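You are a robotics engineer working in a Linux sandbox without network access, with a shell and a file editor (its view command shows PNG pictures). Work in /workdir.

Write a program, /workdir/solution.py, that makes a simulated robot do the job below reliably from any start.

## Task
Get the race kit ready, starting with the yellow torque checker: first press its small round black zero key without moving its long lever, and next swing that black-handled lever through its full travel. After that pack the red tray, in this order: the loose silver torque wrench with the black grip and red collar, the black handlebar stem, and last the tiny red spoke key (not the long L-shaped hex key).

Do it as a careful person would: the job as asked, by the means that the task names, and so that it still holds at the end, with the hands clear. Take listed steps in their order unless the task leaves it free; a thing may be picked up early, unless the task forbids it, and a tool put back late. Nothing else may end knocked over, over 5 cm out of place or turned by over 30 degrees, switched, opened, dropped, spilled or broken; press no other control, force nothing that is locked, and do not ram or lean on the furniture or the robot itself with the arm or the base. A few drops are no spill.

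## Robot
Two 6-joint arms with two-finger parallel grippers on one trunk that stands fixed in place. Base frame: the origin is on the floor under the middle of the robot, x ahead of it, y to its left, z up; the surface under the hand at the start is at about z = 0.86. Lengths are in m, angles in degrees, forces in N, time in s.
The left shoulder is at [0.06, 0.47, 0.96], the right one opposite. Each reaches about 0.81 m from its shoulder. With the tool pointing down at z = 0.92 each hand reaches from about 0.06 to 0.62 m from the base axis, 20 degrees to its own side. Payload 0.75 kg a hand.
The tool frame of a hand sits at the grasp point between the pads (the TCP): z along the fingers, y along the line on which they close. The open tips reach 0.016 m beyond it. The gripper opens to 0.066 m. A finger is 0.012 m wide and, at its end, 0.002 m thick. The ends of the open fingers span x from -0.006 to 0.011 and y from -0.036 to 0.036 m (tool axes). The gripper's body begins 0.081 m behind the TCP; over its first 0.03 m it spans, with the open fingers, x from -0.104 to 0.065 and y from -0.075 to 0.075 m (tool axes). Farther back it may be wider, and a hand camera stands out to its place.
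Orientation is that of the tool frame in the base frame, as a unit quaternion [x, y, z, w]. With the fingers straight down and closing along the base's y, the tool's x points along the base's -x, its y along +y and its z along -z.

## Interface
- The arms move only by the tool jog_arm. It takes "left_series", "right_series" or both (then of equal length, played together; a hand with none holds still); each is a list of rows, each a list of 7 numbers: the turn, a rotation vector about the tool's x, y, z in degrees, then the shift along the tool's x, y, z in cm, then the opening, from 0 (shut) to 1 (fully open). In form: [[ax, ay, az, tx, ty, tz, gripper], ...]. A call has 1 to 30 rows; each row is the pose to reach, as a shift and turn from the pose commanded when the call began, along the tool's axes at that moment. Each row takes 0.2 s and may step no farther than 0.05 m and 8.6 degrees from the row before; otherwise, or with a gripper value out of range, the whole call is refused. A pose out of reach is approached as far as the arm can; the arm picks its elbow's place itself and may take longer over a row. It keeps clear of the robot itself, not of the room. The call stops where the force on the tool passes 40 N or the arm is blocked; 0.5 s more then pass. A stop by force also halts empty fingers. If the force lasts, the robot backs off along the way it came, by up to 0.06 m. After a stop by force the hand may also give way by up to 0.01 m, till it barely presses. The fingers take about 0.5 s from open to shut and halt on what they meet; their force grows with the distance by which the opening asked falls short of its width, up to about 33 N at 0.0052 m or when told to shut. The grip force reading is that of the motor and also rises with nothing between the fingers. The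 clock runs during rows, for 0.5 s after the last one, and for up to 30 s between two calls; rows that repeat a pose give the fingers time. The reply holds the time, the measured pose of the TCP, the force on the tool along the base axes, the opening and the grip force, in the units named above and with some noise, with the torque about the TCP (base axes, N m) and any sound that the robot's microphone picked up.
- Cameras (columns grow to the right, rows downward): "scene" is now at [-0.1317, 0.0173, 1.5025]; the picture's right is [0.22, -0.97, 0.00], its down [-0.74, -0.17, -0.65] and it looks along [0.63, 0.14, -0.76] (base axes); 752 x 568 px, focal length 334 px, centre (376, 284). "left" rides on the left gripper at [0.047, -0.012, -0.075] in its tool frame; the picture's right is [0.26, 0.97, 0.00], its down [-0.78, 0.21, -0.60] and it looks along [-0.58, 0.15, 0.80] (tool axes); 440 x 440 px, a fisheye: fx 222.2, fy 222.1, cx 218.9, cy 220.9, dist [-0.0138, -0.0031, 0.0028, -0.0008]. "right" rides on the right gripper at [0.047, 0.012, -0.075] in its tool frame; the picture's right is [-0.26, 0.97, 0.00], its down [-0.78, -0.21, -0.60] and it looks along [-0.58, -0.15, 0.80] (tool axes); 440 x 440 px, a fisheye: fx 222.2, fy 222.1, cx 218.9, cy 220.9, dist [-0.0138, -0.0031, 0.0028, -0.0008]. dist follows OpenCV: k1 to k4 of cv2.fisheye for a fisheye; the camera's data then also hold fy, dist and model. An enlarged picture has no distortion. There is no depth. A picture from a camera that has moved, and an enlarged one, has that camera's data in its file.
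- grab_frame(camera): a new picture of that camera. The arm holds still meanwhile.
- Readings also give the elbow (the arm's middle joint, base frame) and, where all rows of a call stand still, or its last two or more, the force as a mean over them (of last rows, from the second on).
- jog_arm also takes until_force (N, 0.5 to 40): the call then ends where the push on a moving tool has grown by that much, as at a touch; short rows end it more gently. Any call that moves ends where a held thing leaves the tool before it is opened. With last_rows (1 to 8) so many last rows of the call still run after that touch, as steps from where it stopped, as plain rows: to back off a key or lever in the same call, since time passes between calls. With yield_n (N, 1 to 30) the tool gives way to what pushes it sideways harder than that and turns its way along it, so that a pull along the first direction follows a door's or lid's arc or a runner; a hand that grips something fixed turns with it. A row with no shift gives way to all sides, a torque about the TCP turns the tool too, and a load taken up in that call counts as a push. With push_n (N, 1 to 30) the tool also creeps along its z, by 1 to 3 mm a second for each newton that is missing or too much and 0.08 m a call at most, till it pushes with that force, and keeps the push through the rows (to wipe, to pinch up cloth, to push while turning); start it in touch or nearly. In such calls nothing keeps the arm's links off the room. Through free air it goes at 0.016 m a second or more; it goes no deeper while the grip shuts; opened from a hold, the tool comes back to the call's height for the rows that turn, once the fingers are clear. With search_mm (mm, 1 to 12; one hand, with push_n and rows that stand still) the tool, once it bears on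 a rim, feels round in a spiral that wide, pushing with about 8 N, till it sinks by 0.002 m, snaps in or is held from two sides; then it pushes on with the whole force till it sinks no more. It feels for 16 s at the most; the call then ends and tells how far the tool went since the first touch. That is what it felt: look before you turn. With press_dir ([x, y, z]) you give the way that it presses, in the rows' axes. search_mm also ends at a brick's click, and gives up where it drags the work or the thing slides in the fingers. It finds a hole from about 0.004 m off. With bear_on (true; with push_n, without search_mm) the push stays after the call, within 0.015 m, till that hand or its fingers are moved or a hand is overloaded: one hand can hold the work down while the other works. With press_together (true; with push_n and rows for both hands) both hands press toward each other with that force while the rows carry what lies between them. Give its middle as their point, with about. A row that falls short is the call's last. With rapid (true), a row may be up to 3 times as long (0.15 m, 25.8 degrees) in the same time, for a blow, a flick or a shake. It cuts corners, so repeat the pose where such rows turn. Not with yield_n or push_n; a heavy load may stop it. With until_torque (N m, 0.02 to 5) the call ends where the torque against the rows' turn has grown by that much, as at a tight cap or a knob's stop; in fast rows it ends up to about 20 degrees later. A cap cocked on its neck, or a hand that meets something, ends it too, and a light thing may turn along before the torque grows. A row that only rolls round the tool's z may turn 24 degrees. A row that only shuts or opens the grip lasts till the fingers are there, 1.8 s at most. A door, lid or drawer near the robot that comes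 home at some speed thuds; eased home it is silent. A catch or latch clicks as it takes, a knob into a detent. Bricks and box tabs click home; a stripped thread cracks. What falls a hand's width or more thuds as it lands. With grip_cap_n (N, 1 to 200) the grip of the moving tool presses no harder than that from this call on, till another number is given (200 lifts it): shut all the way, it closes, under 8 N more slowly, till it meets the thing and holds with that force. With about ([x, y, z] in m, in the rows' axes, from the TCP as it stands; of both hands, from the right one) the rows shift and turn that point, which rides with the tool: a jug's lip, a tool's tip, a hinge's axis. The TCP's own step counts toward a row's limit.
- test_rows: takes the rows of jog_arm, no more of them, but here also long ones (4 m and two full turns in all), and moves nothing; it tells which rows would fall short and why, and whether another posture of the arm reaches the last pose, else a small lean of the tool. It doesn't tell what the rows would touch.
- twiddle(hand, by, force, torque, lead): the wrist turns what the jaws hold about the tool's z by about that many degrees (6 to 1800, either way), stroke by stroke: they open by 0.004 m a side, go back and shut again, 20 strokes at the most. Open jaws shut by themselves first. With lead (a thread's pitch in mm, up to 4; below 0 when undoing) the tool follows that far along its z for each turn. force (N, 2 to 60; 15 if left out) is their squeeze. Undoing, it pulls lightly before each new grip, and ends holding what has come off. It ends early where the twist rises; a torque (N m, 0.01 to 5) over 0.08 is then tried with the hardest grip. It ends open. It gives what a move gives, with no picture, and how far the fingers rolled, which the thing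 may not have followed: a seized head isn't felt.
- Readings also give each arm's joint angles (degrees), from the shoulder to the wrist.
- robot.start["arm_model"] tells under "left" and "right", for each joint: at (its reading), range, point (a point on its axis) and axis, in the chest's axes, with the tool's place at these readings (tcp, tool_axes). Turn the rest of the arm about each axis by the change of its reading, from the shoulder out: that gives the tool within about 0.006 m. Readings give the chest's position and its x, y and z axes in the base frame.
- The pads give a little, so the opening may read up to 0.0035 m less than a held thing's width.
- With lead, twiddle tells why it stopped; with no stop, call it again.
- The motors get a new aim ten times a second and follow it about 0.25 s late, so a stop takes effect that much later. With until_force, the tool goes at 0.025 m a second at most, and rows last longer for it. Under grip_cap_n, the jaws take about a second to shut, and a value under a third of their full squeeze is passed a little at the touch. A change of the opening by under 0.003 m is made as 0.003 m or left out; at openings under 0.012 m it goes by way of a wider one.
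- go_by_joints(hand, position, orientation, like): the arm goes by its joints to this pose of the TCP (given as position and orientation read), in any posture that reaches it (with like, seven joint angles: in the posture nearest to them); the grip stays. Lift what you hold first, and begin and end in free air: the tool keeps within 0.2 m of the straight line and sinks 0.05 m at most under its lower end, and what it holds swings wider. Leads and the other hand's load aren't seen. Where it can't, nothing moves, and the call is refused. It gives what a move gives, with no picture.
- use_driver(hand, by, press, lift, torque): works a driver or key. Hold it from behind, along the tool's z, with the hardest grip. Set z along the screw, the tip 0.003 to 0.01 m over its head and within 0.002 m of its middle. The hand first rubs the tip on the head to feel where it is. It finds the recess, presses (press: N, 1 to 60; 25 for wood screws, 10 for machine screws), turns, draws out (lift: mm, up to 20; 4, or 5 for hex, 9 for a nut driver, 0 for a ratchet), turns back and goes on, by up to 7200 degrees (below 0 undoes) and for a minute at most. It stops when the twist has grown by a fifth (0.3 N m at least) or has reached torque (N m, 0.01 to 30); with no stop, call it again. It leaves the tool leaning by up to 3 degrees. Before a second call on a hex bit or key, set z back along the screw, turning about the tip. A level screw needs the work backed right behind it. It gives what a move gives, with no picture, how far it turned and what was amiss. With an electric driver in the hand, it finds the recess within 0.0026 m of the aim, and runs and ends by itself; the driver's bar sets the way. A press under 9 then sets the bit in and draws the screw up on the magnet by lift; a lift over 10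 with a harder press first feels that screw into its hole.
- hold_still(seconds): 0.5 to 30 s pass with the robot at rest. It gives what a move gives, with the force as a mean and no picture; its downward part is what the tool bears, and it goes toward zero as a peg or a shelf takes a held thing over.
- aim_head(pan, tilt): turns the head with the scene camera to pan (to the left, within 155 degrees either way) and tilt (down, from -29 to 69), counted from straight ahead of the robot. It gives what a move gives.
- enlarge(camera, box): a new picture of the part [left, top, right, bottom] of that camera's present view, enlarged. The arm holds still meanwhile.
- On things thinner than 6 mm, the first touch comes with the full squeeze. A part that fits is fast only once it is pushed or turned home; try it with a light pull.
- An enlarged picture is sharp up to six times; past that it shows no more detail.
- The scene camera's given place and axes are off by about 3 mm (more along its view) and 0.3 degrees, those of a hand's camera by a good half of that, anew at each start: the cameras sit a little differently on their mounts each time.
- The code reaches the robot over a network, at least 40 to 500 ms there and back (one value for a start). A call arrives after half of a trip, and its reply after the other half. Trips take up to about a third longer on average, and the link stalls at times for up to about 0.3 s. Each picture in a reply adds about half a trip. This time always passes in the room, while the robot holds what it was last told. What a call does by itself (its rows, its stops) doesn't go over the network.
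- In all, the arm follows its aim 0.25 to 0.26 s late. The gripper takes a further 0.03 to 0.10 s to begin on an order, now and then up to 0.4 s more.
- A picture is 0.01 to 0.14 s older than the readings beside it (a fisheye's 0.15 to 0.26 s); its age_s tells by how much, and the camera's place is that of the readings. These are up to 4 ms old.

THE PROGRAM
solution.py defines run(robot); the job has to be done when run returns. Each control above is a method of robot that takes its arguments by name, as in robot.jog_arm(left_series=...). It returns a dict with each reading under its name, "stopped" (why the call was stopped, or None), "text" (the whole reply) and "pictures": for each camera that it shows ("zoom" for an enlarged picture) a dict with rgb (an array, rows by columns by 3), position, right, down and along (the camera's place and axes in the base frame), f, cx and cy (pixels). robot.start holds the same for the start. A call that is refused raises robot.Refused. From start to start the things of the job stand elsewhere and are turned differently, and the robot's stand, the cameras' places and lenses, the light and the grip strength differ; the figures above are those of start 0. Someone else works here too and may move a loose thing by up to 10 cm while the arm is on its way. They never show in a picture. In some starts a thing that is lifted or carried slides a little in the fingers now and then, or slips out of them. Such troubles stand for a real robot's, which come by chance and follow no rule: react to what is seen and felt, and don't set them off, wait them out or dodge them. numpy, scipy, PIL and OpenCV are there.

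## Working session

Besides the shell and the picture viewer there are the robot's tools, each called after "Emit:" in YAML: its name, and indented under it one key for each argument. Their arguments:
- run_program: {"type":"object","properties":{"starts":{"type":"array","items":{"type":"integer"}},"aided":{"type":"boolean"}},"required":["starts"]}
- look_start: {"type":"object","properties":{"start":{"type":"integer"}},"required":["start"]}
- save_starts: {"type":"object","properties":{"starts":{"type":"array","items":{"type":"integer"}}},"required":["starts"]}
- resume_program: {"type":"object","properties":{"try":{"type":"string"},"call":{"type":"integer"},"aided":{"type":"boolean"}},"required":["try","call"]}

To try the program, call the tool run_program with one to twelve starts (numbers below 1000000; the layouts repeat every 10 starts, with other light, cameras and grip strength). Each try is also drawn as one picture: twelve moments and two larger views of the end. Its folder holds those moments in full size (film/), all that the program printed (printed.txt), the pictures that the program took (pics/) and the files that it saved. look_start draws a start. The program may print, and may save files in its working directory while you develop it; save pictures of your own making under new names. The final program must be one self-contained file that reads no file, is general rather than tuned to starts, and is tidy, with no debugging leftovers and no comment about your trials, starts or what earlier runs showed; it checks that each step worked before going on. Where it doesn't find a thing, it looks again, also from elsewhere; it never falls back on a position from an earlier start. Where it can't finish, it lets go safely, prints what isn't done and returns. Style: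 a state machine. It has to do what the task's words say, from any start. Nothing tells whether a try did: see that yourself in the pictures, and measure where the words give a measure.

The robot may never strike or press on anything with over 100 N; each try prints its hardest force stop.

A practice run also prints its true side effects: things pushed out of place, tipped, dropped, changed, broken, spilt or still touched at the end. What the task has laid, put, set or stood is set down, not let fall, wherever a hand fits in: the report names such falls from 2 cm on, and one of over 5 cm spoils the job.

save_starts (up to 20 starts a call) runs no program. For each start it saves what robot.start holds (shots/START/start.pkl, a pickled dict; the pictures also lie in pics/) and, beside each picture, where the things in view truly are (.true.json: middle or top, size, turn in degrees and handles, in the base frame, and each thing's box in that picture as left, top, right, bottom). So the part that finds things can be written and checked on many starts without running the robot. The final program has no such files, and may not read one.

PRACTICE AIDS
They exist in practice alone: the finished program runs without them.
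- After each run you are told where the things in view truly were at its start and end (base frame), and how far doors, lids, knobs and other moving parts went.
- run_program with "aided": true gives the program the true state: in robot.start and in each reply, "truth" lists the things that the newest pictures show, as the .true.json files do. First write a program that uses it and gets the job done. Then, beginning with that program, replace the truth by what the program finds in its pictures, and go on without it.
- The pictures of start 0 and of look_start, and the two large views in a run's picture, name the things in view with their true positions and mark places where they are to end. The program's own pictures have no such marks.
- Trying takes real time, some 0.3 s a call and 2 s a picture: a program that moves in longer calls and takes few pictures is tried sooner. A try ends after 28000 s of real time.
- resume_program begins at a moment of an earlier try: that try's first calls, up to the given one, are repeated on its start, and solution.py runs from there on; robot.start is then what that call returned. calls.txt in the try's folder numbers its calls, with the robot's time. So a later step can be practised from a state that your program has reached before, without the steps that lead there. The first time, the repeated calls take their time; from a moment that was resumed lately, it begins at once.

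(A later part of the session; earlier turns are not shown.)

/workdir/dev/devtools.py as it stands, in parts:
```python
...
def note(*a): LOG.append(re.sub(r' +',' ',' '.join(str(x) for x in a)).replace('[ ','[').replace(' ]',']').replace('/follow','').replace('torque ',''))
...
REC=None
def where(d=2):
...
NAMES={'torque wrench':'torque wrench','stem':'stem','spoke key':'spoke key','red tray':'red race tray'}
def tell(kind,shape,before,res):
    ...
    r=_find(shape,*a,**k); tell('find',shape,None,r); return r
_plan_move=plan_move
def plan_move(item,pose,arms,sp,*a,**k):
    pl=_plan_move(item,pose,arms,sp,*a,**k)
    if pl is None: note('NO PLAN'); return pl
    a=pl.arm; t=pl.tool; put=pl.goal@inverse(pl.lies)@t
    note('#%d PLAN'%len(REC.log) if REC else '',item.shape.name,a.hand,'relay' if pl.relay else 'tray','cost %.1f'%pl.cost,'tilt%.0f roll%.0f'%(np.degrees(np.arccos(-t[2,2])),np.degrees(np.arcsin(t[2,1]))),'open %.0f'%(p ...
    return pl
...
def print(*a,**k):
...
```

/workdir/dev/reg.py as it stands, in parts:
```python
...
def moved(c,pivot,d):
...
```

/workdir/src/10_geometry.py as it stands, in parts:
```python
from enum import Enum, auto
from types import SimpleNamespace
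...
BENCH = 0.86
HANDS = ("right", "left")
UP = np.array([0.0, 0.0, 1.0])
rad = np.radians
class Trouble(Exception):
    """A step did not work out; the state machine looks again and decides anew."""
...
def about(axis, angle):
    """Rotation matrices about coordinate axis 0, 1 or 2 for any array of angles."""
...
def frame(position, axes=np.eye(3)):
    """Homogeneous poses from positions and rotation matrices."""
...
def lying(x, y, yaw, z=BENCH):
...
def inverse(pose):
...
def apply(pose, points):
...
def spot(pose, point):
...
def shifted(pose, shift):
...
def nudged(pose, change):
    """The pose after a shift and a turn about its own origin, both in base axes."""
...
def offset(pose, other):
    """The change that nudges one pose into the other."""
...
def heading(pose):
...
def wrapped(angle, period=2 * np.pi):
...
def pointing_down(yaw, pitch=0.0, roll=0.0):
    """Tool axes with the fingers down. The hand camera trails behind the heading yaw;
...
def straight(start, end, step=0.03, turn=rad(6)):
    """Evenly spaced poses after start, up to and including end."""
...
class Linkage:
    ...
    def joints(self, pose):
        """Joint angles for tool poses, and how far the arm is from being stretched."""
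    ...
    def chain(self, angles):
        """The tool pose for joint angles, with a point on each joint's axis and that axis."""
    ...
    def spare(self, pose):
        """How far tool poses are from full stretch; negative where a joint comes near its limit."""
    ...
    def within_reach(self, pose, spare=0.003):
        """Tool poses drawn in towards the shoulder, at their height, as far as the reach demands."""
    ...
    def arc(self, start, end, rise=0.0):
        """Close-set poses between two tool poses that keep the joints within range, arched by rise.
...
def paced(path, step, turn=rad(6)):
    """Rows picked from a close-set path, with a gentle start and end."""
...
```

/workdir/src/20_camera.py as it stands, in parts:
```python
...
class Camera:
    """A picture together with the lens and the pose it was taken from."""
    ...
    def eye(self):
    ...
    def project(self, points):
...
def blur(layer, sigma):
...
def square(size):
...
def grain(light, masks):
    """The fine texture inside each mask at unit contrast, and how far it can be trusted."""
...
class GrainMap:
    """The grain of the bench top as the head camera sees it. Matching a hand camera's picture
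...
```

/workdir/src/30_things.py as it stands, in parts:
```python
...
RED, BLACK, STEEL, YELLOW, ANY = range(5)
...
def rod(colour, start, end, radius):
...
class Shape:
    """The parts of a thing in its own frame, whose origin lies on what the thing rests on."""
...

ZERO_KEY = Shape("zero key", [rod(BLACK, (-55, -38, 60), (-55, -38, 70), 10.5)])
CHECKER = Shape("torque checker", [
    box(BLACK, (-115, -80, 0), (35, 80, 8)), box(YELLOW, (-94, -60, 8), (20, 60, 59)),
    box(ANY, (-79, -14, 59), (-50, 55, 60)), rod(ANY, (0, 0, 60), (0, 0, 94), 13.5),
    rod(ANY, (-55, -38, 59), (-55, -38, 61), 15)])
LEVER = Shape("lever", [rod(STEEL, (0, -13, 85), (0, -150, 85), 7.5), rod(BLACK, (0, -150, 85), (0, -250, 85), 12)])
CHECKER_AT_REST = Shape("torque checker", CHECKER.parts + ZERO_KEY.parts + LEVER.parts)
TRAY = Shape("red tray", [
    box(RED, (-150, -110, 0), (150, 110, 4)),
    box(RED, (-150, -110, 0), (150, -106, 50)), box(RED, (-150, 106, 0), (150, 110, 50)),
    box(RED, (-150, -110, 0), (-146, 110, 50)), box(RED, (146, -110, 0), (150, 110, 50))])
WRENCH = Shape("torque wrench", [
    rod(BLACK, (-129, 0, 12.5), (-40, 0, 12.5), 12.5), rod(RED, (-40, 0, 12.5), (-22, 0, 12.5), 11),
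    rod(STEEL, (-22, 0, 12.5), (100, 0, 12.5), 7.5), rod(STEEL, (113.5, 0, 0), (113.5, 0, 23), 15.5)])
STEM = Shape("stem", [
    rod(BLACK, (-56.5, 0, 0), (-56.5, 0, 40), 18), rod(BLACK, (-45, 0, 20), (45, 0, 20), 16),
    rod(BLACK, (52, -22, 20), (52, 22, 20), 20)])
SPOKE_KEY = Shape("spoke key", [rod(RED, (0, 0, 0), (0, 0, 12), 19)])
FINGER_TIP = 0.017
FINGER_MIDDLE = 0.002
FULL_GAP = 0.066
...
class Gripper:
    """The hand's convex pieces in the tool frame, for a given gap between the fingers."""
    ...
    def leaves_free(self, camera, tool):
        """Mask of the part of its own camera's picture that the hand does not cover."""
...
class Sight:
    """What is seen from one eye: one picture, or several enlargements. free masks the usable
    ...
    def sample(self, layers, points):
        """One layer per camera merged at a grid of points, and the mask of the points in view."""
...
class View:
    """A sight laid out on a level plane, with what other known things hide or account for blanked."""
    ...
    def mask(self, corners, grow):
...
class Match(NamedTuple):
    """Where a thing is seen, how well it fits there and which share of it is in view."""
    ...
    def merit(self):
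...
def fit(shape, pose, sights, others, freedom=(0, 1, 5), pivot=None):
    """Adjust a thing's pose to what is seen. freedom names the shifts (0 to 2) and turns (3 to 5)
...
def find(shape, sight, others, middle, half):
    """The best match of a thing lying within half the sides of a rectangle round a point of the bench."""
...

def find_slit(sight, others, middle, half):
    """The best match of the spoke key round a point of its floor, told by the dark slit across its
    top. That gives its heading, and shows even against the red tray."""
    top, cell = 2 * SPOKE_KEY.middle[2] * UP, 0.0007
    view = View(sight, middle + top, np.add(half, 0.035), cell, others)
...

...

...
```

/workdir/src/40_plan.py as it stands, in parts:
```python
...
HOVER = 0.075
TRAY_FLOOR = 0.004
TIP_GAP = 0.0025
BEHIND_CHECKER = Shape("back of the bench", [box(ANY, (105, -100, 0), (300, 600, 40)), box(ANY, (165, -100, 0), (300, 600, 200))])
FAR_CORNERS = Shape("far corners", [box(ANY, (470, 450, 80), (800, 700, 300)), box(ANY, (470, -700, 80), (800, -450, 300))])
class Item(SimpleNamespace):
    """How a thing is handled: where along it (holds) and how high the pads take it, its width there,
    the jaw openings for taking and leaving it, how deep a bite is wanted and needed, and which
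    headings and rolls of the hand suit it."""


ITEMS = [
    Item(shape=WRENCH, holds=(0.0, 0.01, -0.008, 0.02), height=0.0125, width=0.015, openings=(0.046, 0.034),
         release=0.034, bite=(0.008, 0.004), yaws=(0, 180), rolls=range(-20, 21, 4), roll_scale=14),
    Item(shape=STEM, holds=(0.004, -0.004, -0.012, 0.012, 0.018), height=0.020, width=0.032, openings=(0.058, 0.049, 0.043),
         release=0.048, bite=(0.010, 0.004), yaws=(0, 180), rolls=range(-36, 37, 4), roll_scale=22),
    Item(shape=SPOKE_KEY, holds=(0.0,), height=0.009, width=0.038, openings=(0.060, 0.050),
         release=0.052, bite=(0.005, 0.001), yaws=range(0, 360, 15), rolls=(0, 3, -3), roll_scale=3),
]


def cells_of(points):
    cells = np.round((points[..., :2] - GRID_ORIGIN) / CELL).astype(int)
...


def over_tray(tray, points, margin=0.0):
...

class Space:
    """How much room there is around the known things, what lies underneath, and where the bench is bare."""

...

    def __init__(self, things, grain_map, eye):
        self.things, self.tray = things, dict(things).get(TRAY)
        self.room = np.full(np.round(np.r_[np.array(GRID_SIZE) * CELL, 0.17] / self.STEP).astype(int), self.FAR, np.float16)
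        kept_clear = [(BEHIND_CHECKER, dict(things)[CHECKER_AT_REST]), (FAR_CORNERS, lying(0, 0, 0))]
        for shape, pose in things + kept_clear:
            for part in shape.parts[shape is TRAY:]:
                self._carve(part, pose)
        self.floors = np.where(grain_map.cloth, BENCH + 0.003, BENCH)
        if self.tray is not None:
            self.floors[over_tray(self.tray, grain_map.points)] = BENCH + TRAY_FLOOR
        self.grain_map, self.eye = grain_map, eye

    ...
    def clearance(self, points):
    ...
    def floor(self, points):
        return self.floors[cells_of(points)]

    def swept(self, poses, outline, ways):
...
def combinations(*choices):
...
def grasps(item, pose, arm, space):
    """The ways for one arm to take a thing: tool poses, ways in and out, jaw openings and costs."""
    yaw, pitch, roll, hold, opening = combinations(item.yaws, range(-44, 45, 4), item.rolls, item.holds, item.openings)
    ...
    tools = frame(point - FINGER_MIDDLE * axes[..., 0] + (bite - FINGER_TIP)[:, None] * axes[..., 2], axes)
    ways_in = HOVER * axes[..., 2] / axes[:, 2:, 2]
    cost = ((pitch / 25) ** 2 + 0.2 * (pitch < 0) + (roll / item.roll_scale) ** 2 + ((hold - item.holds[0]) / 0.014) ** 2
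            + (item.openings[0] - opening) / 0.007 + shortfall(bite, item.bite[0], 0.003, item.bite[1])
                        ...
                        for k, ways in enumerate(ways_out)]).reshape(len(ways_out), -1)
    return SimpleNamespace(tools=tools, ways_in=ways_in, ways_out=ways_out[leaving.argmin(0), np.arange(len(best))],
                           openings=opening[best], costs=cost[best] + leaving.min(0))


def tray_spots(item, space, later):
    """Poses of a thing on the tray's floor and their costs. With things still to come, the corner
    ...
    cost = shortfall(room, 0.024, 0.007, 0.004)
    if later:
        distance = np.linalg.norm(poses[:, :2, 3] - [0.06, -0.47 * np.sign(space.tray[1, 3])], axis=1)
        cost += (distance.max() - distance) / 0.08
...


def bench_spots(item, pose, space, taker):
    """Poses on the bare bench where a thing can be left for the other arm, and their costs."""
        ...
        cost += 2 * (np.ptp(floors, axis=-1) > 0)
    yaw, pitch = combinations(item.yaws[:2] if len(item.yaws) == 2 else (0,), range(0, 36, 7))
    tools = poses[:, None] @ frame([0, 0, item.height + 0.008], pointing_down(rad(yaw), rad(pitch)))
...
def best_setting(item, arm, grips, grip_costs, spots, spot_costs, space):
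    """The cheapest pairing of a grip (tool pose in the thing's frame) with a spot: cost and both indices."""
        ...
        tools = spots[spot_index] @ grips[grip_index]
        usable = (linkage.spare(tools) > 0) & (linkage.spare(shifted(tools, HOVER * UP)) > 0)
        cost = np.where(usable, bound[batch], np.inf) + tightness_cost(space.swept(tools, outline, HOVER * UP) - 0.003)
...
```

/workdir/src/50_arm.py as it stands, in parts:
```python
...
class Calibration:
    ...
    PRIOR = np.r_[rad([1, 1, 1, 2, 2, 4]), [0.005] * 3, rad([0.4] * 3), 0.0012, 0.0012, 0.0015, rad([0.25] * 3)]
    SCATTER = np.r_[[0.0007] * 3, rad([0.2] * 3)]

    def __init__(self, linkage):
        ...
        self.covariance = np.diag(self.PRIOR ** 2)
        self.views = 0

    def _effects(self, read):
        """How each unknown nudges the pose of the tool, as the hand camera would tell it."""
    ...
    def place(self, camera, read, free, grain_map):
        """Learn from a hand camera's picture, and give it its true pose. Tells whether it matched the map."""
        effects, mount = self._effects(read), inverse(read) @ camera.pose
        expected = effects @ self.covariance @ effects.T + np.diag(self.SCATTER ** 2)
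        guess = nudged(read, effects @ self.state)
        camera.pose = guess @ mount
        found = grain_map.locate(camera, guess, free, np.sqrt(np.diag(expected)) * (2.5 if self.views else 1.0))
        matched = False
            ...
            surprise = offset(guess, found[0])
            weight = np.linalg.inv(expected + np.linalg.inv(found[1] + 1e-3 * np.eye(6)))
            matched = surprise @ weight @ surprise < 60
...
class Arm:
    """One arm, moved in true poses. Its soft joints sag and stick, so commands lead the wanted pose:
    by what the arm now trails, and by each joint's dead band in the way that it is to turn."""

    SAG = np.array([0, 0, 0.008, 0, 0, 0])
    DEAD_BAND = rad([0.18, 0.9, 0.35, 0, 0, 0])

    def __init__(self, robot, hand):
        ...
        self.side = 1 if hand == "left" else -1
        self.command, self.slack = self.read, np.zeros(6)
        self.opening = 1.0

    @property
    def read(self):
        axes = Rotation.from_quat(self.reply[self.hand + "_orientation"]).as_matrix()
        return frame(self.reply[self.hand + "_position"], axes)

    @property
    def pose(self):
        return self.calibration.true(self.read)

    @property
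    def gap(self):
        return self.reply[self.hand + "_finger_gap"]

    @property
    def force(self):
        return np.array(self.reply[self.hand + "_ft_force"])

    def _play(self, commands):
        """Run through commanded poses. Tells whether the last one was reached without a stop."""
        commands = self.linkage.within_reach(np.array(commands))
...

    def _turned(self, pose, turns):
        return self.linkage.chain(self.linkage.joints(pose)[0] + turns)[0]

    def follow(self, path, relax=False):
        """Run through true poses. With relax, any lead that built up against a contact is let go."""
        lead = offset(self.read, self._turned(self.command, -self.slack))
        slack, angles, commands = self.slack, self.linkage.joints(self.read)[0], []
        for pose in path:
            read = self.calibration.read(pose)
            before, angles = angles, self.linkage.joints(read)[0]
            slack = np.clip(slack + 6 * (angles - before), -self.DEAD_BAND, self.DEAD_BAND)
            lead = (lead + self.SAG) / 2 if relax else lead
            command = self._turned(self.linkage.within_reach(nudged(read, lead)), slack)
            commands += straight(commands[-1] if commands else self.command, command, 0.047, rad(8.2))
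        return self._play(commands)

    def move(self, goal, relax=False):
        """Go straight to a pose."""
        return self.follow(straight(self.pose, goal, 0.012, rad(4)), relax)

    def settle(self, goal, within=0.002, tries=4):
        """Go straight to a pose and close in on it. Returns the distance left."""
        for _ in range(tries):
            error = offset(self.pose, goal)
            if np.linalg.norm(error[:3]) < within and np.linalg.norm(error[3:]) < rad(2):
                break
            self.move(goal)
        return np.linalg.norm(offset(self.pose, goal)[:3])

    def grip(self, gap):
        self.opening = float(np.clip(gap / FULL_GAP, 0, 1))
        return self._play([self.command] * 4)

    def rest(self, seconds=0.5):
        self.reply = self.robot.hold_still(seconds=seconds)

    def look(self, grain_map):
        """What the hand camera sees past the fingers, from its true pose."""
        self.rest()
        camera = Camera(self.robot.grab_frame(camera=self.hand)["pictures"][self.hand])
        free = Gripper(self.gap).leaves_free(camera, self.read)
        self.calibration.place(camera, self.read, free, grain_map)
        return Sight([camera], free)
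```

```bash
cd /workdir; python3 - <<'E'
p='src/30_things.py'; s=open(p).read()
a=s.index('def find_slit')
s=s[:a]+'''def find_slit(sight, others, floor, half):
    """The best match of the spoke key within half the sides of a rectangle round a pose on its floor,
    told by the dark slit across its top. That gives its heading, and shows even against the red tray."""
    top, cell = 2 * SPOKE_KEY.middle[2] * UP, 0.0007
    view = View(sight, floor[:3, 3] + top, np.abs(floor[:2, :2]) @ np.broadcast_to(half, 2) + 0.035, cell, others)
    shade = sight.sample([np.log(blur(c.rgb[..., 0].astype(np.float32), 0.6) + 6) for c in sight.cameras], view.points)[0]
    red = cv2.morphologyEx(view.colours[..., RED] * view.open, cv2.MORPH_CLOSE, square(11)) > 0.3
    groove = np.clip(cv2.morphologyEx(shade, cv2.MORPH_BLACKHAT, square(11)) / 0.2, 0, 1) * (red & view.open)
    x, y = np.mgrid[-48:49, -48:49] * cell
    out = np.hypot(x, y)

    def mean(layer, mask):
        return cv2.filter2D(layer.astype(np.float32), -1, (mask / mask.sum()).astype(np.float32))

    hole, inside = mean(groove, out < 0.002), mean(red, out < 0.017)
    allowed = (np.abs(apply(inverse(floor), view.points)[..., :2]) <= half).all(-1)
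    matches = []
    for yaw in rad(np.arange(0, 180, 6)):
        across, along = np.abs(x * np.cos(yaw) + y * np.sin(yaw)), y * np.cos(yaw) - x * np.sin(yaw)
        line = (across < 0.0009) & (out > 0.004) & (out < 0.017)
        halves = [mean(groove, line & (side * along > 0)) for side in (1, -1)]
        around = ((across > 0.004) & (out < 0.015)) / 4 + ((across < 0.002) & (out > 0.023) & (out < 0.033))
        score = np.where(allowed, (np.minimum(*halves) + hole) / 2 - mean(groove, around) - 2 * (1 - inside), -np.inf)
        at = np.unravel_index(score.argmax(), score.shape)
        matches.append(Match(frame(view.points[at] - top, about(2, yaw)), max(float(score[at]), 0.0), 1.0))
    return max(matches, key=Match.merit)
'''
s=s.replace('''ZERO_KEY = Shape(''','''TRAY_FLOOR = 0.004
ZERO_KEY = Shape(''')
open(p,'w').write(s)

p='src/40_plan.py'; s=open(p).read()
s=s.replace('TRAY_FLOOR = 0.004\n','')
s=s.replace('''    the jaw openings for taking and leaving it, how deep a bite is wanted and needed, and which
    headings and rolls of the hand suit it."""''','''    the jaw openings for taking and leaving it, how deep a bite is wanted and needed, which headings
    and rolls of the hand suit it, and whether it has flat sides that turn to meet the pads."""''')
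a=s.index('ITEMS = ['); b=s.index('def cells_of')
s=s[:a]+'''ITEMS = [
    Item(shape=WRENCH, holds=(0.0, 0.01, -0.008, 0.02), height=0.0125, width=0.015, openings=(0.046, 0.034),
         release=0.034, bite=(0.008, 0.004), yaws=(0, 180), rolls=range(-20, 21, 4), roll_scale=14, flat=False),
    Item(shape=STEM, holds=(0.004, -0.004, -0.012, 0.012, 0.018), height=0.020, width=0.032, openings=(0.058, 0.049, 0.043),
         release=0.048, bite=(0.010, 0.004), yaws=(0, 180), rolls=range(-36, 37, 4), roll_scale=22, flat=True),
    Item(shape=SPOKE_KEY, holds=(0.0,), height=0.009, width=0.028, openings=(0.060, 0.050),
         release=0.052, bite=(0.005, 0.001), yaws=(0, 90, 180, 270), rolls=range(-8, 9, 2), roll_scale=3, flat=True),
]


'''+s[b:]
s=s.replace('''        self.things, self.tray = things, dict(things).get(TRAY)
''','''        self.tray = dict(things).get(TRAY)
''')
s=s.replace('''        kept_clear = [(BEHIND_CHECKER, dict(things)[CHECKER_AT_REST]), (FAR_CORNERS, lying(0, 0, 0))]
''','''        kept_clear = [(FAR_CORNERS, lying(0, 0, 0))] + [(BEHIND_CHECKER, pose) for shape, pose in things if shape is CHECKER_AT_REST]
''')
s=s.replace('''    """The ways for one arm to take a thing: tool poses, ways in and out, jaw openings and costs."""''',
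'''    """The ways for one arm to take a thing: tool poses, grips (tool poses in the frame of the thing
    once it is held), ways in and out, jaw openings and costs."""''')
s=s.replace('''    ways_in = HOVER * axes[..., 2] / axes[:, 2:, 2]
''','''    seated = pointing_down(rad(yaw), rad(pitch), rad(roll) * (not item.flat))
    grips = frame(apply(inverse(pose), point) - FINGER_MIDDLE * seated[..., 0] + (bite - FINGER_TIP)[:, None] * seated[..., 2], seated)
    ways_in = HOVER * axes[..., 2] / axes[:, 2:, 2]
''')
s=s.replace('''    return SimpleNamespace(tools=tools, ways_in=ways_in, ways_out=ways_out[leaving.argmin(0), np.arange(len(best))],
                           openings=opening[best], costs=cost[best] + leaving.min(0))''','''    return SimpleNamespace(tools=tools, grips=grips[best], openings=opening[best], costs=cost[best] + leaving.min(0),
                           ways_in=ways_in, ways_out=ways_out[leaving.argmin(0), np.arange(len(best))])''')
s=s.replace('''def tray_spots(item, space, later):''','''def tray_spots(item, space):''').replace("    if later:\n","    if item is not ITEMS[-1]:\n")
s=s.replace("combinations(item.yaws[:2] if len(item.yaws) == 2 else (0,), range(0, 36, 7))","combinations(item.yaws, range(0, 36, 7))")
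s=s.replace("usable = (linkage.spare(tools) > 0) & (linkage.spare(shifted(tools, HOVER * UP)) > 0)","usable = (tools[:, 2, 2] < -0.6) & (linkage.spare(tools) > 0) & (linkage.spare(shifted(tools, HOVER * UP)) > 0)")
a=s.index('def plan_move'); 
s=s[:a]+'''def likeness(poses, others):
    """For each pose, how closely it repeats any of the others: 1 for each that is the same."""
    apart = np.linalg.norm(poses[:, None, :3] - np.reshape(others, (-1, 4, 4))[:, :3], axis=2) @ [2.0, 2.0, 0.0, 30.0]
    return np.exp(-apart).sum(1)


def plan_move(item, pose, arms, space, failed, relay_cost=3.0):
    """The cheapest way to bring a thing to the tray, or to a spot from where the other arm can.
    Tool poses like those that have failed cost extra."""
    in_tray, plans = tray_spots(item, space), []
    options = {arm: grasps(item, pose, arm, space) for arm in arms}

    def consider(arm, spots, extra, relay):
        each = options[arm]
        cost, grip, place = best_setting(item, arm, each.grips, each.costs + 4 * likeness(each.tools, failed), *spots, space)
        if np.isfinite(cost):
            plans.append(SimpleNamespace(
                cost=cost + extra, arm=arm, relay=relay, tool=each.tools[grip], grip=each.grips[grip],
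                way_in=each.ways_in[grip], way_out=each.ways_out[grip], opening=each.openings[grip],
                spots=spots, goal=spots[0][place], blocked=[], inspections=0))

    if len(in_tray[0]):
        for arm in arms:
            consider(arm, in_tray, 0.0, False)
        taker = max(arms, key=lambda arm: arm.side * space.tray[1, 3])
        giver = next(arm for arm in arms if arm is not taker)
        if min([plan.cost for plan in plans], default=np.inf) > relay_cost + in_tray[1].min():
            consider(giver, bench_spots(item, pose, space, taker), relay_cost + in_tray[1].min(), True)
    return min(plans, key=lambda plan: plan.cost, default=None)


def plan_goal(item, plan, held, space):
    """Where to set a thing down, given how it now sits in the hand: the planned spot unless that has become worse."""
    spots, costs = plan.spots if plan.relay else tray_spots(item, space)
    costs = costs - 2 * likeness(spots, [plan.goal]) + 12 * likeness(spots, plan.blocked)
    cost, _, place = best_setting(item, plan.arm, inverse(held)[None], np.zeros(1), spots, costs, space)
    return spots[place] if np.isfinite(cost) else None


def route(linkage, start, end, outline, space, least_rise):
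    """The lowest arc between two tool poses on which an outline keeps clear, even where the arm sags."""
    choices = []
    for rise in least_rise + np.array([0.0, 0.015, 0.03, 0.045, 0.06, 0.08, 0.11]):
        path = linkage.arc(start, end, rise)
        points = apply(path[::2], outline)
        away = np.minimum(*(np.linalg.norm(points - points[k], axis=-1).max(-1) for k in (0, -1)))
        points[..., 2] -= np.minimum(away / 3, 0.015)[:, None]
        room = np.minimum(space.clearance(points), points[..., 2] - BENCH - 0.03).min(-1)
        lack = np.max(np.minimum(0.016, min(room[0], room[-1]) - 0.003 + away / 4) - room)
        choices.append((max(lack, 0), rise, path))
        if lack <= 0:
            break
    return min(choices, key=lambda choice: choice[:2])[2]


def facing(arm, x, y, z, pitch, turn=0.0):
    """Tool poses that head away from an arm's shoulder, then turned about the upright."""
    shoulder = arm.linkage.shoulder
    axes = pointing_down(np.arctan2(y - shoulder[1], x - shoulder[0]) + turn, pitch)
    return frame(np.stack(np.broadcast_arrays(x, y, z), -1), axes)


def vantage_points(arm, grain_map):
    """Poses, well apart, from which the hand camera sees much of the bench's grain."""
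    x, y = combinations(np.arange(0.26, 0.35, 0.02), arm.side * np.arange(-0.06, 0.43, 0.02))
    worth = cv2.blur(grain_map.trust, (200, 200))[cells_of(np.stack([x, y], -1))]
    for turn in rad(arm.side * np.array([35, 0, -50, 20, -20, 50])):
        poses = facing(arm, x, y, BENCH + 0.17, rad(18), turn)
        best = np.where(arm.linkage.spare(poses) > 0.04, worth, -1).argmax()
        worth = worth * (1 - 0.7 * np.exp(-np.hypot(x - x[best], y - y[best]) / 0.15))
        yield poses[best]
'''
open(p,'w').write(s)

p='src/50_arm.py'; s=open(p).read()
s=s.replace('''    SCATTER = np.r_[[0.0007] * 3, rad([0.2] * 3)]
''','''    DRIFT = np.r_[rad([0.3] * 6), [0.002] * 3, [0] * 9]
    SCATTER = np.r_[[0.0007] * 3, rad([0.2] * 3)]
''').replace('''        self.views = 0
''','''        self.views, self.last_view = 0, np.eye(4)
''').replace('''        effects, mount = self._effects(read), inverse(read) @ camera.pose
''','''        travel, self.last_view = np.linalg.norm(offset(self.last_view, read) * [1, 1, 1, 0.15, 0.15, 0.15]), read
        self.covariance = self.covariance + np.diag(self.DRIFT ** 2) * min(travel / 0.4, 1)
        effects, mount = self._effects(read), inverse(read) @ camera.pose
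''').replace("np.linalg.inv(expected + np.linalg.inv(found[1] + 1e-3 * np.eye(6)))","np.linalg.inv(expected + 4 * np.linalg.inv(found[1] + 1e-3 * np.eye(6)))").replace("< 60","< 40").replace("(2.5 if self.views else 1.0)","(2.0 if self.views else 1.0)")
s=s.replace('''    by what the arm now trails, and by each joint's dead band in the way that it is to turn."""

    SAG = np.array([0, 0, 0.008, 0, 0, 0])
''','''    by what the arm now trails, by its droop there, and by each joint's dead band in the way that it is to turn."""

    DROOP = np.array([0, 0, 0.045, 0, 0, 0])
''').replace('''        self.command, self.slack = self.read, np.zeros(6)
        self.opening = 1.0
''','''        self.command, self.slack, self.free_lead = self.read, np.zeros(6), np.zeros(6)
        self.opening = 1.0
''').replace('''                self.command, self.slack = self.read, np.zeros(6)
                return False''','''                self.command, self.slack, self.free_lead = self.read, np.zeros(6), np.zeros(6)
                return False''')
a=s.index('    def _play'); 
s=s[:a]+'''    @property
    def lead(self):
        """How far the command runs ahead of the arm, apart from droop and dead bands."""
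        return offset(self.read, self._turned(self.command, -self.slack)) - self._droop(self.read)

    @property
    def silhouette(self):
        """The links and the hand as shapes with their poses."""
        shoulder, elbow, wrist = 1000 * self.linkage.chain(self.linkage.joints(self.read)[0])[1][1:4]
        links = Shape("arm", [rod(ANY, shoulder, elbow, 55), rod(ANY, elbow, wrist, 42)])
        return [(links, np.eye(4)), (Gripper(self.gap), self.pose)]

    def _droop(self, read):
        return self.DROOP * np.sum((read[:2, 3] - self.linkage.shoulder[:2]) ** 2)

    def _turned(self, pose, turns):
        return self.linkage.chain(self.linkage.joints(pose)[0] + turns)[0]

'''+s[a:]
a=s.rindex('    def _turned')
s=s[:a]+'''    def follow(self, path, relax=False):
        """Run through true poses. With relax, any lead that built up against a contact is let go."""
        lead, slack, angles, commands = self.lead, self.slack, self.linkage.joints(self.read)[0], []
        for pose in path:
            read = self.calibration.read(pose)
            before, angles = angles, self.linkage.joints(read)[0]
            slack = np.clip(slack + 6 * (angles - before), -self.DEAD_BAND, self.DEAD_BAND)
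            lead = (lead + self.free_lead) / 2 if relax else lead
            command = self._turned(self.linkage.within_reach(nudged(read, lead + self._droop(read))), slack)
            commands += straight(commands[-1] if commands else self.command, command, 0.047, rad(8.2))
        return self._play(commands)

    def move(self, goal, relax=False):
        """Go straight to a pose."""
        return self.follow(straight(self.pose, goal, 0.012, rad(4)), relax)

    def descend(self, goal, way=UP, wary=0.006):
        """Come down a way to a pose in steps, short ones within wary of it, until something holds
        the hand up. Returns the height left."""
        height, stalls = self.pose[2, 3] - goal[2, 3], -1
        for _ in range(40):
            if height < 0.0015 or stalls >= 2:
                break
            step = min(height, 0.003 if stalls > 0 else np.clip(height - wary, 0.003, 0.010))
            before, light = height, self.force[2]
            went = self.move(shifted(goal, (height - step) * way / way[2]))
            height = self.pose[2, 3] - goal[2, 3]
            if not went:
                break
            stalls = stalls + 1 + (self.force[2] - light > 7) if before - height < 0.4 * step else 0
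        return height

    def ease(self):
        """Stop pushing on whatever the hand touches."""
        eased = nudged(self.read, self.free_lead + self._droop(self.read))
        self._play(straight(self.command, eased))
        self.slack = np.zeros(6)

    def grip(self, gap):
        self.opening = float(np.clip(gap / FULL_GAP, 0, 1))
        return self._play([self.command] * 4)

    def look(self, grain_map):
        """What the hand camera sees past the fingers, from its true pose. The hand has to be in free air."""
        self.reply = self.robot.hold_still(seconds=0.5)
        self.free_lead = self.lead
        camera = Camera(self.robot.grab_frame(camera=self.hand)["pictures"][self.hand])
        free = Gripper(self.gap).leaves_free(camera, self.read)
        self.calibration.place(camera, self.read, free, grain_map)
        return Sight([camera], free)
'''
open(p,'w').write(s)
E
cat > src/60_job.py <<'E'


# ---------------------------------------------------------------- the job

THINGS = (CHECKER_AT_REST, TRAY, WRENCH, STEM, SPOKE_KEY)
BENCH_AREA = ((0.455, 0.0), (0.265, 0.52))
LEVER_TRAVEL = rad(30)
LEVER_HOLD = frame([0, -0.238, 0.085], pointing_down(rad(90), rad(27), rad(-30)))
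GOOD_MATCH = 0.48
MOST_ROUNDS = 10


class State(Enum):
    PREPARE = auto()
    SURVEY = auto()
    CALIBRATE = auto()
    SEARCH = auto()
    DECIDE = auto()
    PRESS_ZERO = auto()
    SWING_LEVER = auto()
    APPROACH = auto()
    GRASP = auto()
    INSPECT = auto()
    CARRY = auto()
    SET_DOWN = auto()
    RECOVER = auto()
    FINISH = auto()
    DONE = auto()


class Job:
    """The state machine. Each state is a method that returns the next state, or raises Trouble."""

    AFTER_TROUBLE = {State.PREPARE: State.FINISH, State.RECOVER: State.FINISH, State.FINISH: State.DONE}

    def __init__(self, robot):
        self.robot = robot
        self.arms = [Arm(robot, hand) for hand in HANDS]
        self.scene = self.grain_map = None
        self.places = {}
        self.zeroed = self.swung = False
        self.packed = {}
        self.item = self.plan = self.held = None
        self.failed_grasps = []
        self.rounds = self.most_done = 0

    def run(self):
        state = State.PREPARE
        while state is not State.DONE:
            try:
                state = getattr(self, state.name.lower())()
            except (Trouble, self.robot.Refused) as trouble:
                print(f"{state.name.lower()}: {trouble}")
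                state = self.AFTER_TROUBLE.get(state, State.RECOVER)
        undone = [step for step, done in self.checklist() if not done]
        print("Not done: " + "; ".join(undone) if undone else "The race kit is ready.")

    def checklist(self):
        return ([("press the zero key", self.zeroed), ("swing the lever", self.swung)]
                + [(f"pack the {item.shape.name}", item.shape in self.packed) for item in ITEMS])

    # ------------------------------------------------------------ seeing

    def others(self, *left_out):
        return [(shape, pose) for shape, pose in self.places.items() if shape not in left_out]

    def space(self, *left_out):
        return Space(self.others(*left_out), self.grain_map, self.scene.eye)

    def in_tray(self, shape, pose):
        return TRAY in self.places and over_tray(self.places[TRAY], apply(pose, shape.outline), -0.006).all()

    def enlarged(self, points, margin=0.0):
        """An enlargement by the head camera of where some points appear."""
        pixels = self.scene.project(np.vstack([np.array(points) - margin, np.array(points) + margin]))
        corners = np.clip([pixels.min(0), pixels.max(0)], 0, np.array(self.scene.rgb.shape[1::-1]) - 1)
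        return Camera(self.robot.enlarge(camera="scene", box=[int(v) for v in corners.ravel()])["pictures"]["zoom"])

    def from_head(self, cameras):
        return Sight(cameras, in_the_way=[piece for arm in self.arms for piece in arm.silhouette])

    def locate(self, shape, sight, middle, half):
        """Look for a thing within a rectangle, and note its place if it is there."""
        others = self.others(shape)
        match = find(shape, sight, others, middle, half)
        if shape not in (CHECKER_AT_REST, TRAY):
            match.pose[2, 3] = floor_heights(self.grain_map, self.places.get(TRAY), apply(match.pose, shape.outline)).mean()
            match = fit(shape, match.pose, [sight], others)
        if shape is SPOKE_KEY:
            slit = find_slit(sight, others, match.pose, 0.003)
            match = Match(frame(match.pose[:3, 3], slit.pose[:3, :3]), (match.merit() + slit.merit()) / 2, 1.0)
            if match.merit() < GOOD_MATCH and TRAY in self.places:
                match = find_slit(sight, others, shifted(self.places[TRAY], TRAY_FLOOR * UP), TRAY.parts[0].half[:2] - 0.017)
        if match.merit() > GOOD_MATCH:
            self.places[shape] = match.pose
        return match.merit() > GOOD_MATCH

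    def sighted(self, shape, arm, point):
        """How far from its known place the hand camera sees a point of a thing. That is the error
        of the hand, unless it is so large that the thing must have been moved."""
        known, sight = self.places[shape], arm.look(self.grain_map)
        if shape is SPOKE_KEY and self.in_tray(shape, known):
            match = find_slit(sight, self.others(shape), known, 0.02)
        else:
            match = fit(shape, known, [sight], self.others(shape))
        change = frame(match.pose[:3, 3] - known[:3, 3]) if shape is SPOKE_KEY else match.pose @ inverse(known)
        shift = spot(change, point) - point
        if match.merit() < 0.8 * GOOD_MATCH or np.linalg.norm(shift) > 0.018 or abs(heading(change)) > rad(8):
            raise Trouble(f"the {shape.name} is not where it was")
        return shift

    def lever_angle(self, guess):
        """How far the lever has swung, as the head camera sees it past the hand."""
        checker = self.places[CHECKER_AT_REST]
        guessed = checker @ lying(0, 0, -guess, 0)
        sight = self.from_head([self.enlarged(apply(guessed, LEVER.corners), 0.03)])
        match = fit(LEVER, guessed, [sight], [(CHECKER, checker)], (5,), checker)
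        return -heading(inverse(checker) @ match.pose) if match.merit() > 0.6 * GOOD_MATCH else 0.0

    def follow_tray(self, sight):
        """Make sure of the tray's place. If it has been moved, so has what is in it or is meant for it."""
        before = self.places[TRAY]
        load = [(self.item.shape, self.plan.arm.pose @ self.held)]
        match = fit(TRAY, before, [sight], self.others(TRAY, self.item.shape) + load)
        if match.quality < 0.75:
            match = max(match, find(TRAY, sight, self.others(TRAY, self.item.shape) + load, before[:3, 3], 0.13), key=Match.merit)
        if match.merit() < 0.8 * GOOD_MATCH:
            raise Trouble("the tray is not to be seen")
        change = lying(*match.pose[:2, 3], heading(before) + wrapped(heading(match.pose) - heading(before), np.pi)) @ inverse(before)
        if np.linalg.norm(apply(change @ before, TRAY.corners) - apply(before, TRAY.corners), axis=1).max() > 0.004:
            for shape in (TRAY, *self.packed):
                self.places[shape] = change @ self.places[shape]
            self.plan.goal = change @ self.plan.goal

    # ------------------------------------------------------------ moving

    def go(self, arm, goal):
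        """Travel to a pose over the known things; after a stop, try slower and higher."""
        loaded = self.held is not None and arm is self.plan.arm
        outline = np.vstack([Gripper(arm.gap).outline] + ([apply(self.held, self.item.shape.outline)] if loaded else []))
        space = self.grain_map and self.space(*([self.item.shape] if loaded else []))
        for step, rise in ((0.03, 0.0), (0.015, 0.025), (0.015, 0.05)):
            path = route(arm.linkage, arm.pose, goal, outline, space, rise) if space else arm.linkage.arc(arm.pose, goal, rise)
            arrived = arm.follow(paced(path, step))
            if loaded:
                self.check_hold()
            if arrived:
                return
        raise Trouble(f"the {arm.hand} arm does not get through")

    def park(self, arm):
        goal = frame([0.22, 0.5 * arm.side, 1.12], pointing_down(0))
        if np.linalg.norm(offset(arm.pose, goal)[:3]) > 0.04:
            self.go(arm, goal)

    def nearer_arm(self, point):
        return min(self.arms, key=lambda arm: np.linalg.norm(point - arm.linkage.shoulder))

    def check_hold(self):
        if self.plan.arm.gap < 0.5 * self.item.width:
            self.held = None
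            raise Trouble(f"the {self.item.shape.name} is not in the fingers")

    def let_go(self, arm, gap):
        """Open the fingers without pushing, and draw them back and up."""
        arm.ease()
        arm.grip(max(gap, arm.gap + 0.010))
        clear = shifted(arm.pose, -0.025 * arm.pose[:3, 2])
        arm.follow(straight(arm.pose, clear, 0.01) + straight(clear, shifted(clear, 0.06 * UP), 0.015), relax=True)

    # ------------------------------------------------------------ states: finding out

    def prepare(self):
        self.robot.aim_head(pan=0, tilt=48)
        self.scene = Camera(self.robot.grab_frame(camera="scene")["pictures"]["scene"])
        return State.SURVEY

    def survey(self):
        """With both hands out of the way, find everything with the head camera."""
        self.rounds += 1
        if self.rounds > MOST_ROUNDS:
            return State.FINISH
        for arm in self.arms:
            self.park(arm)
        tiles = [self.enlarged([[x, y + dy, BENCH] for x in (0.18, 0.78) for dy in (-0.18, 0.18)]) for y in (0, -0.33, 0.33)]
        sight, self.grain_map, self.places = self.from_head(tiles), GrainMap(tiles), {}
        for shape in THINGS:
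            self.locate(shape, sight, *BENCH_AREA)
        return State.CALIBRATE

    def calibrate(self):
        """Show each hand camera the bench until the hand's true pose is known."""
        for arm in self.arms:
            for pose in vantage_points(arm, self.grain_map):
                if arm.calibration.views < 3:
                    self.go(arm, pose)
                    arm.look(self.grain_map)
            self.park(arm)
            if arm.calibration.views < 2:
                raise Trouble(f"the {arm.hand} hand cannot find itself over the bench")
        return State.SEARCH

    def search(self):
        """Look from above with the hand cameras for whatever the head camera did not find."""
        for arm in self.arms:
            for x, y in ((0.30, 0.30), (0.46, 0.22), (0.54, 0.06), (0.34, 0.05)):
                missing = [shape for shape in THINGS if shape not in self.places]
                if missing:
                    self.go(arm, arm.linkage.within_reach(facing(arm, x, y * arm.side, BENCH + 0.17, rad(25)), 0.03))
                    sight = arm.look(self.grain_map)
                    for shape in missing:
                        self.locate(shape, sight, arm.pose[:3, 3], 0.18)
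            self.park(arm)
        return State.DECIDE

    def decide(self):
        """Check what is packed and pick the next step. What was set down in the tray and is seen
        nowhere else is hidden there."""
        for shape in (CHECKER_AT_REST, TRAY):
            if shape not in self.places:
                raise Trouble(f"the {shape.name} is not to be seen")
        for shape in list(self.packed):
            if not self.in_tray(shape, self.places.setdefault(shape, self.packed[shape])):
                del self.packed[shape]
        done = sum(done for _, done in self.checklist())
        if done > self.most_done:
            self.most_done, self.rounds, self.failed_grasps = done, 0, []
        if not self.zeroed:
            return State.PRESS_ZERO
        if not self.swung:
            return State.SWING_LEVER
        self.item = next((item for item in ITEMS if item.shape not in self.packed), None)
        return State.APPROACH if self.item else State.FINISH

    # ------------------------------------------------------------ states: the torque checker

    def press_zero(self):
        """Press the zero key with shut fingers that lean away from the lever, until it has clicked."""
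        top = spot(self.places[CHECKER_AT_REST], ZERO_KEY.middle) + 0.005 * UP
        arm = self.nearer_arm(top)
        axes = self.places[CHECKER_AT_REST][:3, :3] @ pointing_down(rad(-40 * arm.side), rad(28))
        touch = frame(top - axes @ [FINGER_MIDDLE, 0, FINGER_TIP], axes)
        arm.grip(0)
        self.go(arm, shifted(touch, 0.06 * UP))
        touch = shifted(touch, self.sighted(CHECKER_AT_REST, arm, top))
        for height in (0.035, 0.018, 0.008):
            arm.move(shifted(touch, height * UP))
        light, pushes_since_click = arm.force[2], 0
        for _ in range(14):
            went = arm.move(shifted(arm.pose, -0.003 * UP))
            self.zeroed |= "click" in arm.reply.get("heard", "")
            pushes_since_click += self.zeroed
            if not went or pushes_since_click > 2 or arm.force[2] - light > 28:
                break
        arm.move(shifted(touch, 0.06 * UP), relax=True)
        if not self.zeroed:
            raise Trouble("the zero key did not click")
        return State.DECIDE

    def swing_lever(self):
        """Take the sprung lever by its handle, draw it round to its stop and ease it back."""
        checker = self.places[CHECKER_AT_REST]
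        hold = checker @ LEVER_HOLD
        arm = self.nearer_arm(hold[:3, 3])

        def turned():
            x, y, _ = spot(inverse(checker), arm.pose[:3, 3])
            return np.arctan2(-x, -y)

        def draw(step):
            """Carry the hand round the pivot, giving way to forces along the lever and upright."""
            pose = arm.pose
            along = (pose[:3, 3] - checker[:3, 3]) * [1, 1, 0]
            along /= np.linalg.norm(along)
            give = 0.0002 * (arm.force @ along) * along + 0.0004 * arm.force[2] * UP
            arm.follow([checker @ lying(0, 0, -step * share, 0) @ inverse(checker) @ shifted(pose, give * share)
                        for share in (0.25, 0.5, 0.75, 1)])

        self.go(arm, shifted(hold, -0.07 * hold[:3, 2]))
        arm.grip(FULL_GAP)
        arm.look(self.grain_map)
        for distance in (0.03, 0.01, 0):
            arm.move(shifted(hold, -distance * hold[:3, 2]))
        arm.grip(0)
        if not 0.015 < arm.gap < 0.028:
            raise Trouble("the lever's handle is not in the fingers")
        for _ in range(12):
            if turned() < LEVER_TRAVEL - rad(5):
                draw(rad(3.5))
        angle = self.lever_angle(turned())
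        for _ in range(8):
            if angle > LEVER_TRAVEL - rad(0.2) or arm.gap < 0.015:
                break
            draw(np.clip(LEVER_TRAVEL + rad(0.2) - angle, rad(0.6), rad(1.5)))
            before, angle = angle, self.lever_angle(turned())
            if LEVER_TRAVEL - rad(1) < angle < before + rad(0.2):
                break
        self.swung = angle > LEVER_TRAVEL - rad(1)
        for _ in range(14):
            if turned() > rad(0.7) and arm.gap > 0.015:
                draw(-min(turned(), rad(4)))
        arm.grip(FULL_GAP)
        arm.move(shifted(arm.pose, -0.07 * arm.pose[:3, 2]), relax=True)
        if not self.swung:
            raise Trouble(f"the lever went only {np.degrees(angle):.0f} degrees")
        return State.SURVEY

    # ------------------------------------------------------------ states: packing

    def approach(self):
        """Choose arm, grip and goal for the next thing, and go over it."""
        shape = self.item.shape
        if shape not in self.places:
            raise Trouble(f"the {shape.name} is not to be seen")
        self.plan = plan_move(self.item, self.places[shape], self.arms, self.space(shape), self.failed_grasps)
        if self.plan is None:
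            raise Trouble(f"no hand can take the {shape.name} where it lies")
        self.plan.arm.grip(self.plan.opening)
        self.go(self.plan.arm, shifted(self.plan.tool, self.plan.way_in))
        return State.GRASP

    def grasp(self):
        """Close in on the thing, looking again on the way, then take and lift it."""
        plan, arm, shape = self.plan, self.plan.arm, self.item.shape
        self.failed_grasps.append(plan.tool)
        for share in (0.5, 0.0):
            tool = shifted(plan.tool, self.sighted(shape, arm, plan.tool[:3, 3]))
            if arm.descend(shifted(tool, share * plan.way_in), plan.way_in, 0.0 if share else 0.006) > 0.007:
                raise Trouble(f"the fingers do not get round the {shape.name}")
        arm.ease()
        arm.grip(0)
        self.check_hold()
        self.held = shifted(inverse(plan.grip), spot(inverse(arm.pose), tool[:3, 3]) * [1, 0, 1])
        plan.tool = tool
        arm.move(shifted(tool, plan.way_out), relax=True)
        self.check_hold()
        self.failed_grasps.pop()
        return State.INSPECT

    def inspect(self):
        """See how the thing sits in the fingers, where the tray is and where the thing can go."""
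        plan, arm, shape = self.plan, self.plan.arm, self.item.shape
        plan.inspections += 1
        if plan.inspections > 8 or len(plan.blocked) > 2:
            raise Trouble(f"the {shape.name} does not come to rest where it should")
        near = arm.look(self.grain_map)
        self.check_hold()
        points = apply(arm.pose @ self.held, shape.corners)
        around_tray = np.empty((0, 3)) if plan.relay else apply(self.places[TRAY], 1.4 * TRAY.corners)
        far = self.from_head([self.enlarged(np.vstack([points, around_tray]), 0.03)])
        if not plan.relay:
            self.follow_tray(far)
        match = fit(shape, arm.pose @ self.held, [near, far], self.others(shape), (0, 2, 4), arm.pose)
        if match.merit() > 0.8 * GOOD_MATCH:
            self.held = inverse(arm.pose) @ match.pose
        elif shape is not SPOKE_KEY:
            raise Trouble(f"the {shape.name} has shifted too far in the fingers")
        plan.goal = plan_goal(self.item, plan, self.held, self.space(shape))
        if plan.goal is None:
            raise Trouble(f"there is no place for the {shape.name} as it is held")
        away = offset(arm.pose, plan.goal @ inverse(self.held))
        return State.SET_DOWN if np.linalg.norm(away[:2]) < 0.012 and np.linalg.norm(away[3:]) < rad(6) else State.CARRY

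    def carry(self):
        self.go(self.plan.arm, shifted(self.plan.goal @ inverse(self.held), HOVER * UP))
        return State.INSPECT

    def set_down(self):
        """Lower the thing till it rests. Let go if that is at the height of its floor, else lift it again."""
        plan, arm, shape = self.plan, self.plan.arm, self.item.shape
        tool = plan.goal @ inverse(self.held)
        height = arm.descend(shifted(tool, -0.012 * UP), wary=0.018) - 0.012
        self.check_hold()
        if height > 0.009:
            plan.blocked.append(plan.goal)
            arm.move(shifted(tool, HOVER * UP), relax=True)
            return State.INSPECT
        self.places[shape], self.held = plan.goal, None
        if not plan.relay:
            self.packed[shape] = plan.goal
        self.let_go(arm, self.item.release)
        return State.SURVEY

    # ------------------------------------------------------------ states: ending

    def recover(self):
        """Put back what is still held, and draw the hands out from among the things."""
        if self.held is not None:
            with suppress(Trouble):
                self.go(self.plan.arm, shifted(self.plan.tool, self.plan.way_out))
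        if self.held is not None:
            self.plan.arm.descend(shifted(self.plan.tool, -0.16 * self.plan.way_out), self.plan.way_out, 0.018)
            self.held = None
        for arm in self.arms:
            if arm.pose[2, 3] < BENCH + 0.14:
                self.let_go(arm, arm.gap)
        return State.SURVEY

    def finish(self):
        for arm in self.arms:
            self.park(arm)
        return State.DONE


def run(robot):
    Job(robot).run()
E
python3 - <<'E'
p='/workdir/src/40_plan.py'; s=open(p).read()
s=s.replace('''        self.floors = np.where(grain_map.cloth, BENCH + 0.003, BENCH)
        if self.tray is not None:
            self.floors[over_tray(self.tray, grain_map.points)] = BENCH + TRAY_FLOOR
''','').replace('''        return self.floors[cells_of(points)]
''','''        return floor_heights(self.grain_map, self.tray, points)
''').replace('''class Space:''','''def floor_heights(grain_map, tray, points):
    """The height of the bench, cloth or tray floor under points."""
    heights = BENCH + 0.003 * grain_map.cloth[cells_of(points)]
    return heights if tray is None else np.where(over_tray(tray, points), BENCH + TRAY_FLOOR, heights)


class Space:''')
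open(p,'w').write(s)
p='/workdir/src/10_geometry.py'; s=open(p).read()
s=s.replace('from enum import','from contextlib import suppress\nfrom enum import'); open(p,'w').write(s)
p='/workdir/dev/devtools.py'; s=open(p).read()
s=s.replace("put=pl.goal@inverse(pl.lies)@t","put=pl.goal@pl.grip").replace("(spot(inverse(pl.lies),t[:3,3])*1e3).round()","(pl.grip[:3,3]*1e3).round()")
s=s.replace("_plan_move=plan_move","""_find_slit=find_slit
def find_slit(*a,**k):
    r=_find_slit(*a,**k); tell('slit',SPOKE_KEY,None,r); return r
_plan_goal=plan_goal
def plan_goal(item,plan,held,sp):
    g=_plan_goal(item,plan,held,sp); t=REC and REC.truth.get(NAMES[item.shape.name])
    note('#%d   goal'%len(REC.log),None if g is None else ((g[:2,3]*1e3).round(),'%.0f'%np.degrees(heading(g))),'held',held[:3,3]*1e3,'true in hand',t and spot(inverse(plan.arm.pose),t['centre'])*1e3); return g
_plan_move=plan_move""")
open(p,'w').write(s)
E
cat dev/p1.py; dev/build.sh
```

```text
from lib import *
class R: pass
def world(L):
    T=tr(L); r=R(); r.start=pickle.load(open(f'shots/{L}/start.pkl','rb')); arms=[Arm(r,h) for h in HANDS]
    pv=T['torque checker lever']['pivot']; P={CHECKER_AT_REST:lying(pv[0],pv[1],0)}
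    for sh,n in((TRAY,'red race tray'),(WRENCH,'torque wrench'),(STEM,'stem'),(SPOKE_KEY,'spoke key')):
        P[sh]=lying(*T[n]['centre'][:2],rad(T[n]['yaw']))
    return arms,P,T
def fake(P,T):
    g=R(); g.points=grid_points(); c=np.array(T['microfibre cloth']['centre']); pv=P[CHECKER_AT_REST][:3,3]
    g.cloth=(np.abs(g.points[...,:2]-c[:2])<.076).all(-1)
    g.bare=(g.points[...,0]>pv[0]-.325)&(g.points[...,0]<pv[0]+.1)&(np.abs(g.points[...,1]-pv[1]+.35)>.01)
    eye=np.array([-.128,0,1.505]); b=g.bare.astype(np.uint8)
    for sh,p in P.items():
        for part in sh.parts:
            rays=apply(p,part.corners)-eye; flat=eye+rays*(BENCH-eye[2])/rays[:,2:]
            cv2.fillConvexPoly(b,cv2.convexHull(np.stack(cells_of(flat)[::-1],-1).astype(np.int32)),0)
    g.bare=b>0; return g,eye
def ang(t):
    z=t[:3,2]; return 'tilt%.0f roll%.0f'%(np.degrees(np.arccos(-z[2])),np.degrees(np.arcsin(t[2,1])))
if __name__=='__main__':
  for L in map(int,sys.argv[1:]):
    arms,P,T=world(L)
    for i,item in enumerate(ITEMS):
        for k in range(3):
            t0=time.time(); g,eye=fake(P,T); sp=Space([(s,p) for s,p in P.items() if s is not item.shape],g,eye)
            pl=plan_move(item,P[item.shape],arms,sp,ITEMS[i+1:])
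            if pl is None: print(L,item.shape.name,'NO PLAN'); break
            a=pl.arm; put=pl.goal@inverse(pl.lies)@pl.tool
            print(L,item.shape.name[-6:],a.hand[0],'relay' if pl.relay else 'tray ','cost %.1f'%pl.cost,ang(pl.tool),'open %.0f'%(pl.opening*1e3),'spare %.0f/%.0f -> %.0f/%.0f'%tuple(1e3*a.linkage.spare(x) for x in(pl.tool,shifted(pl.tool,pl.way_out),put,shifted(put,HOVER*UP))),
              'room %.0f -> %.0f'%(1e3*sp.swept(pl.tool,Gripper(pl.opening).outline,pl.way_in),1e3*sp.swept(put,Gripper(item.release).outline,HOVER*UP)),'goal',(pl.goal[:2,3]*1e3).round(),'%.0f'%np.degrees(heading(pl.goal)),'out',(pl.way_out[:2]*1e3).round(),'tcp',(spot(inverse(pl.lies),pl.tool[:3,3])*1e3).round(),'%.1fs'%(time.time()-t0))
            P[item.shape]=pl.goal
            if not pl.relay: break
1670 solution.py
```

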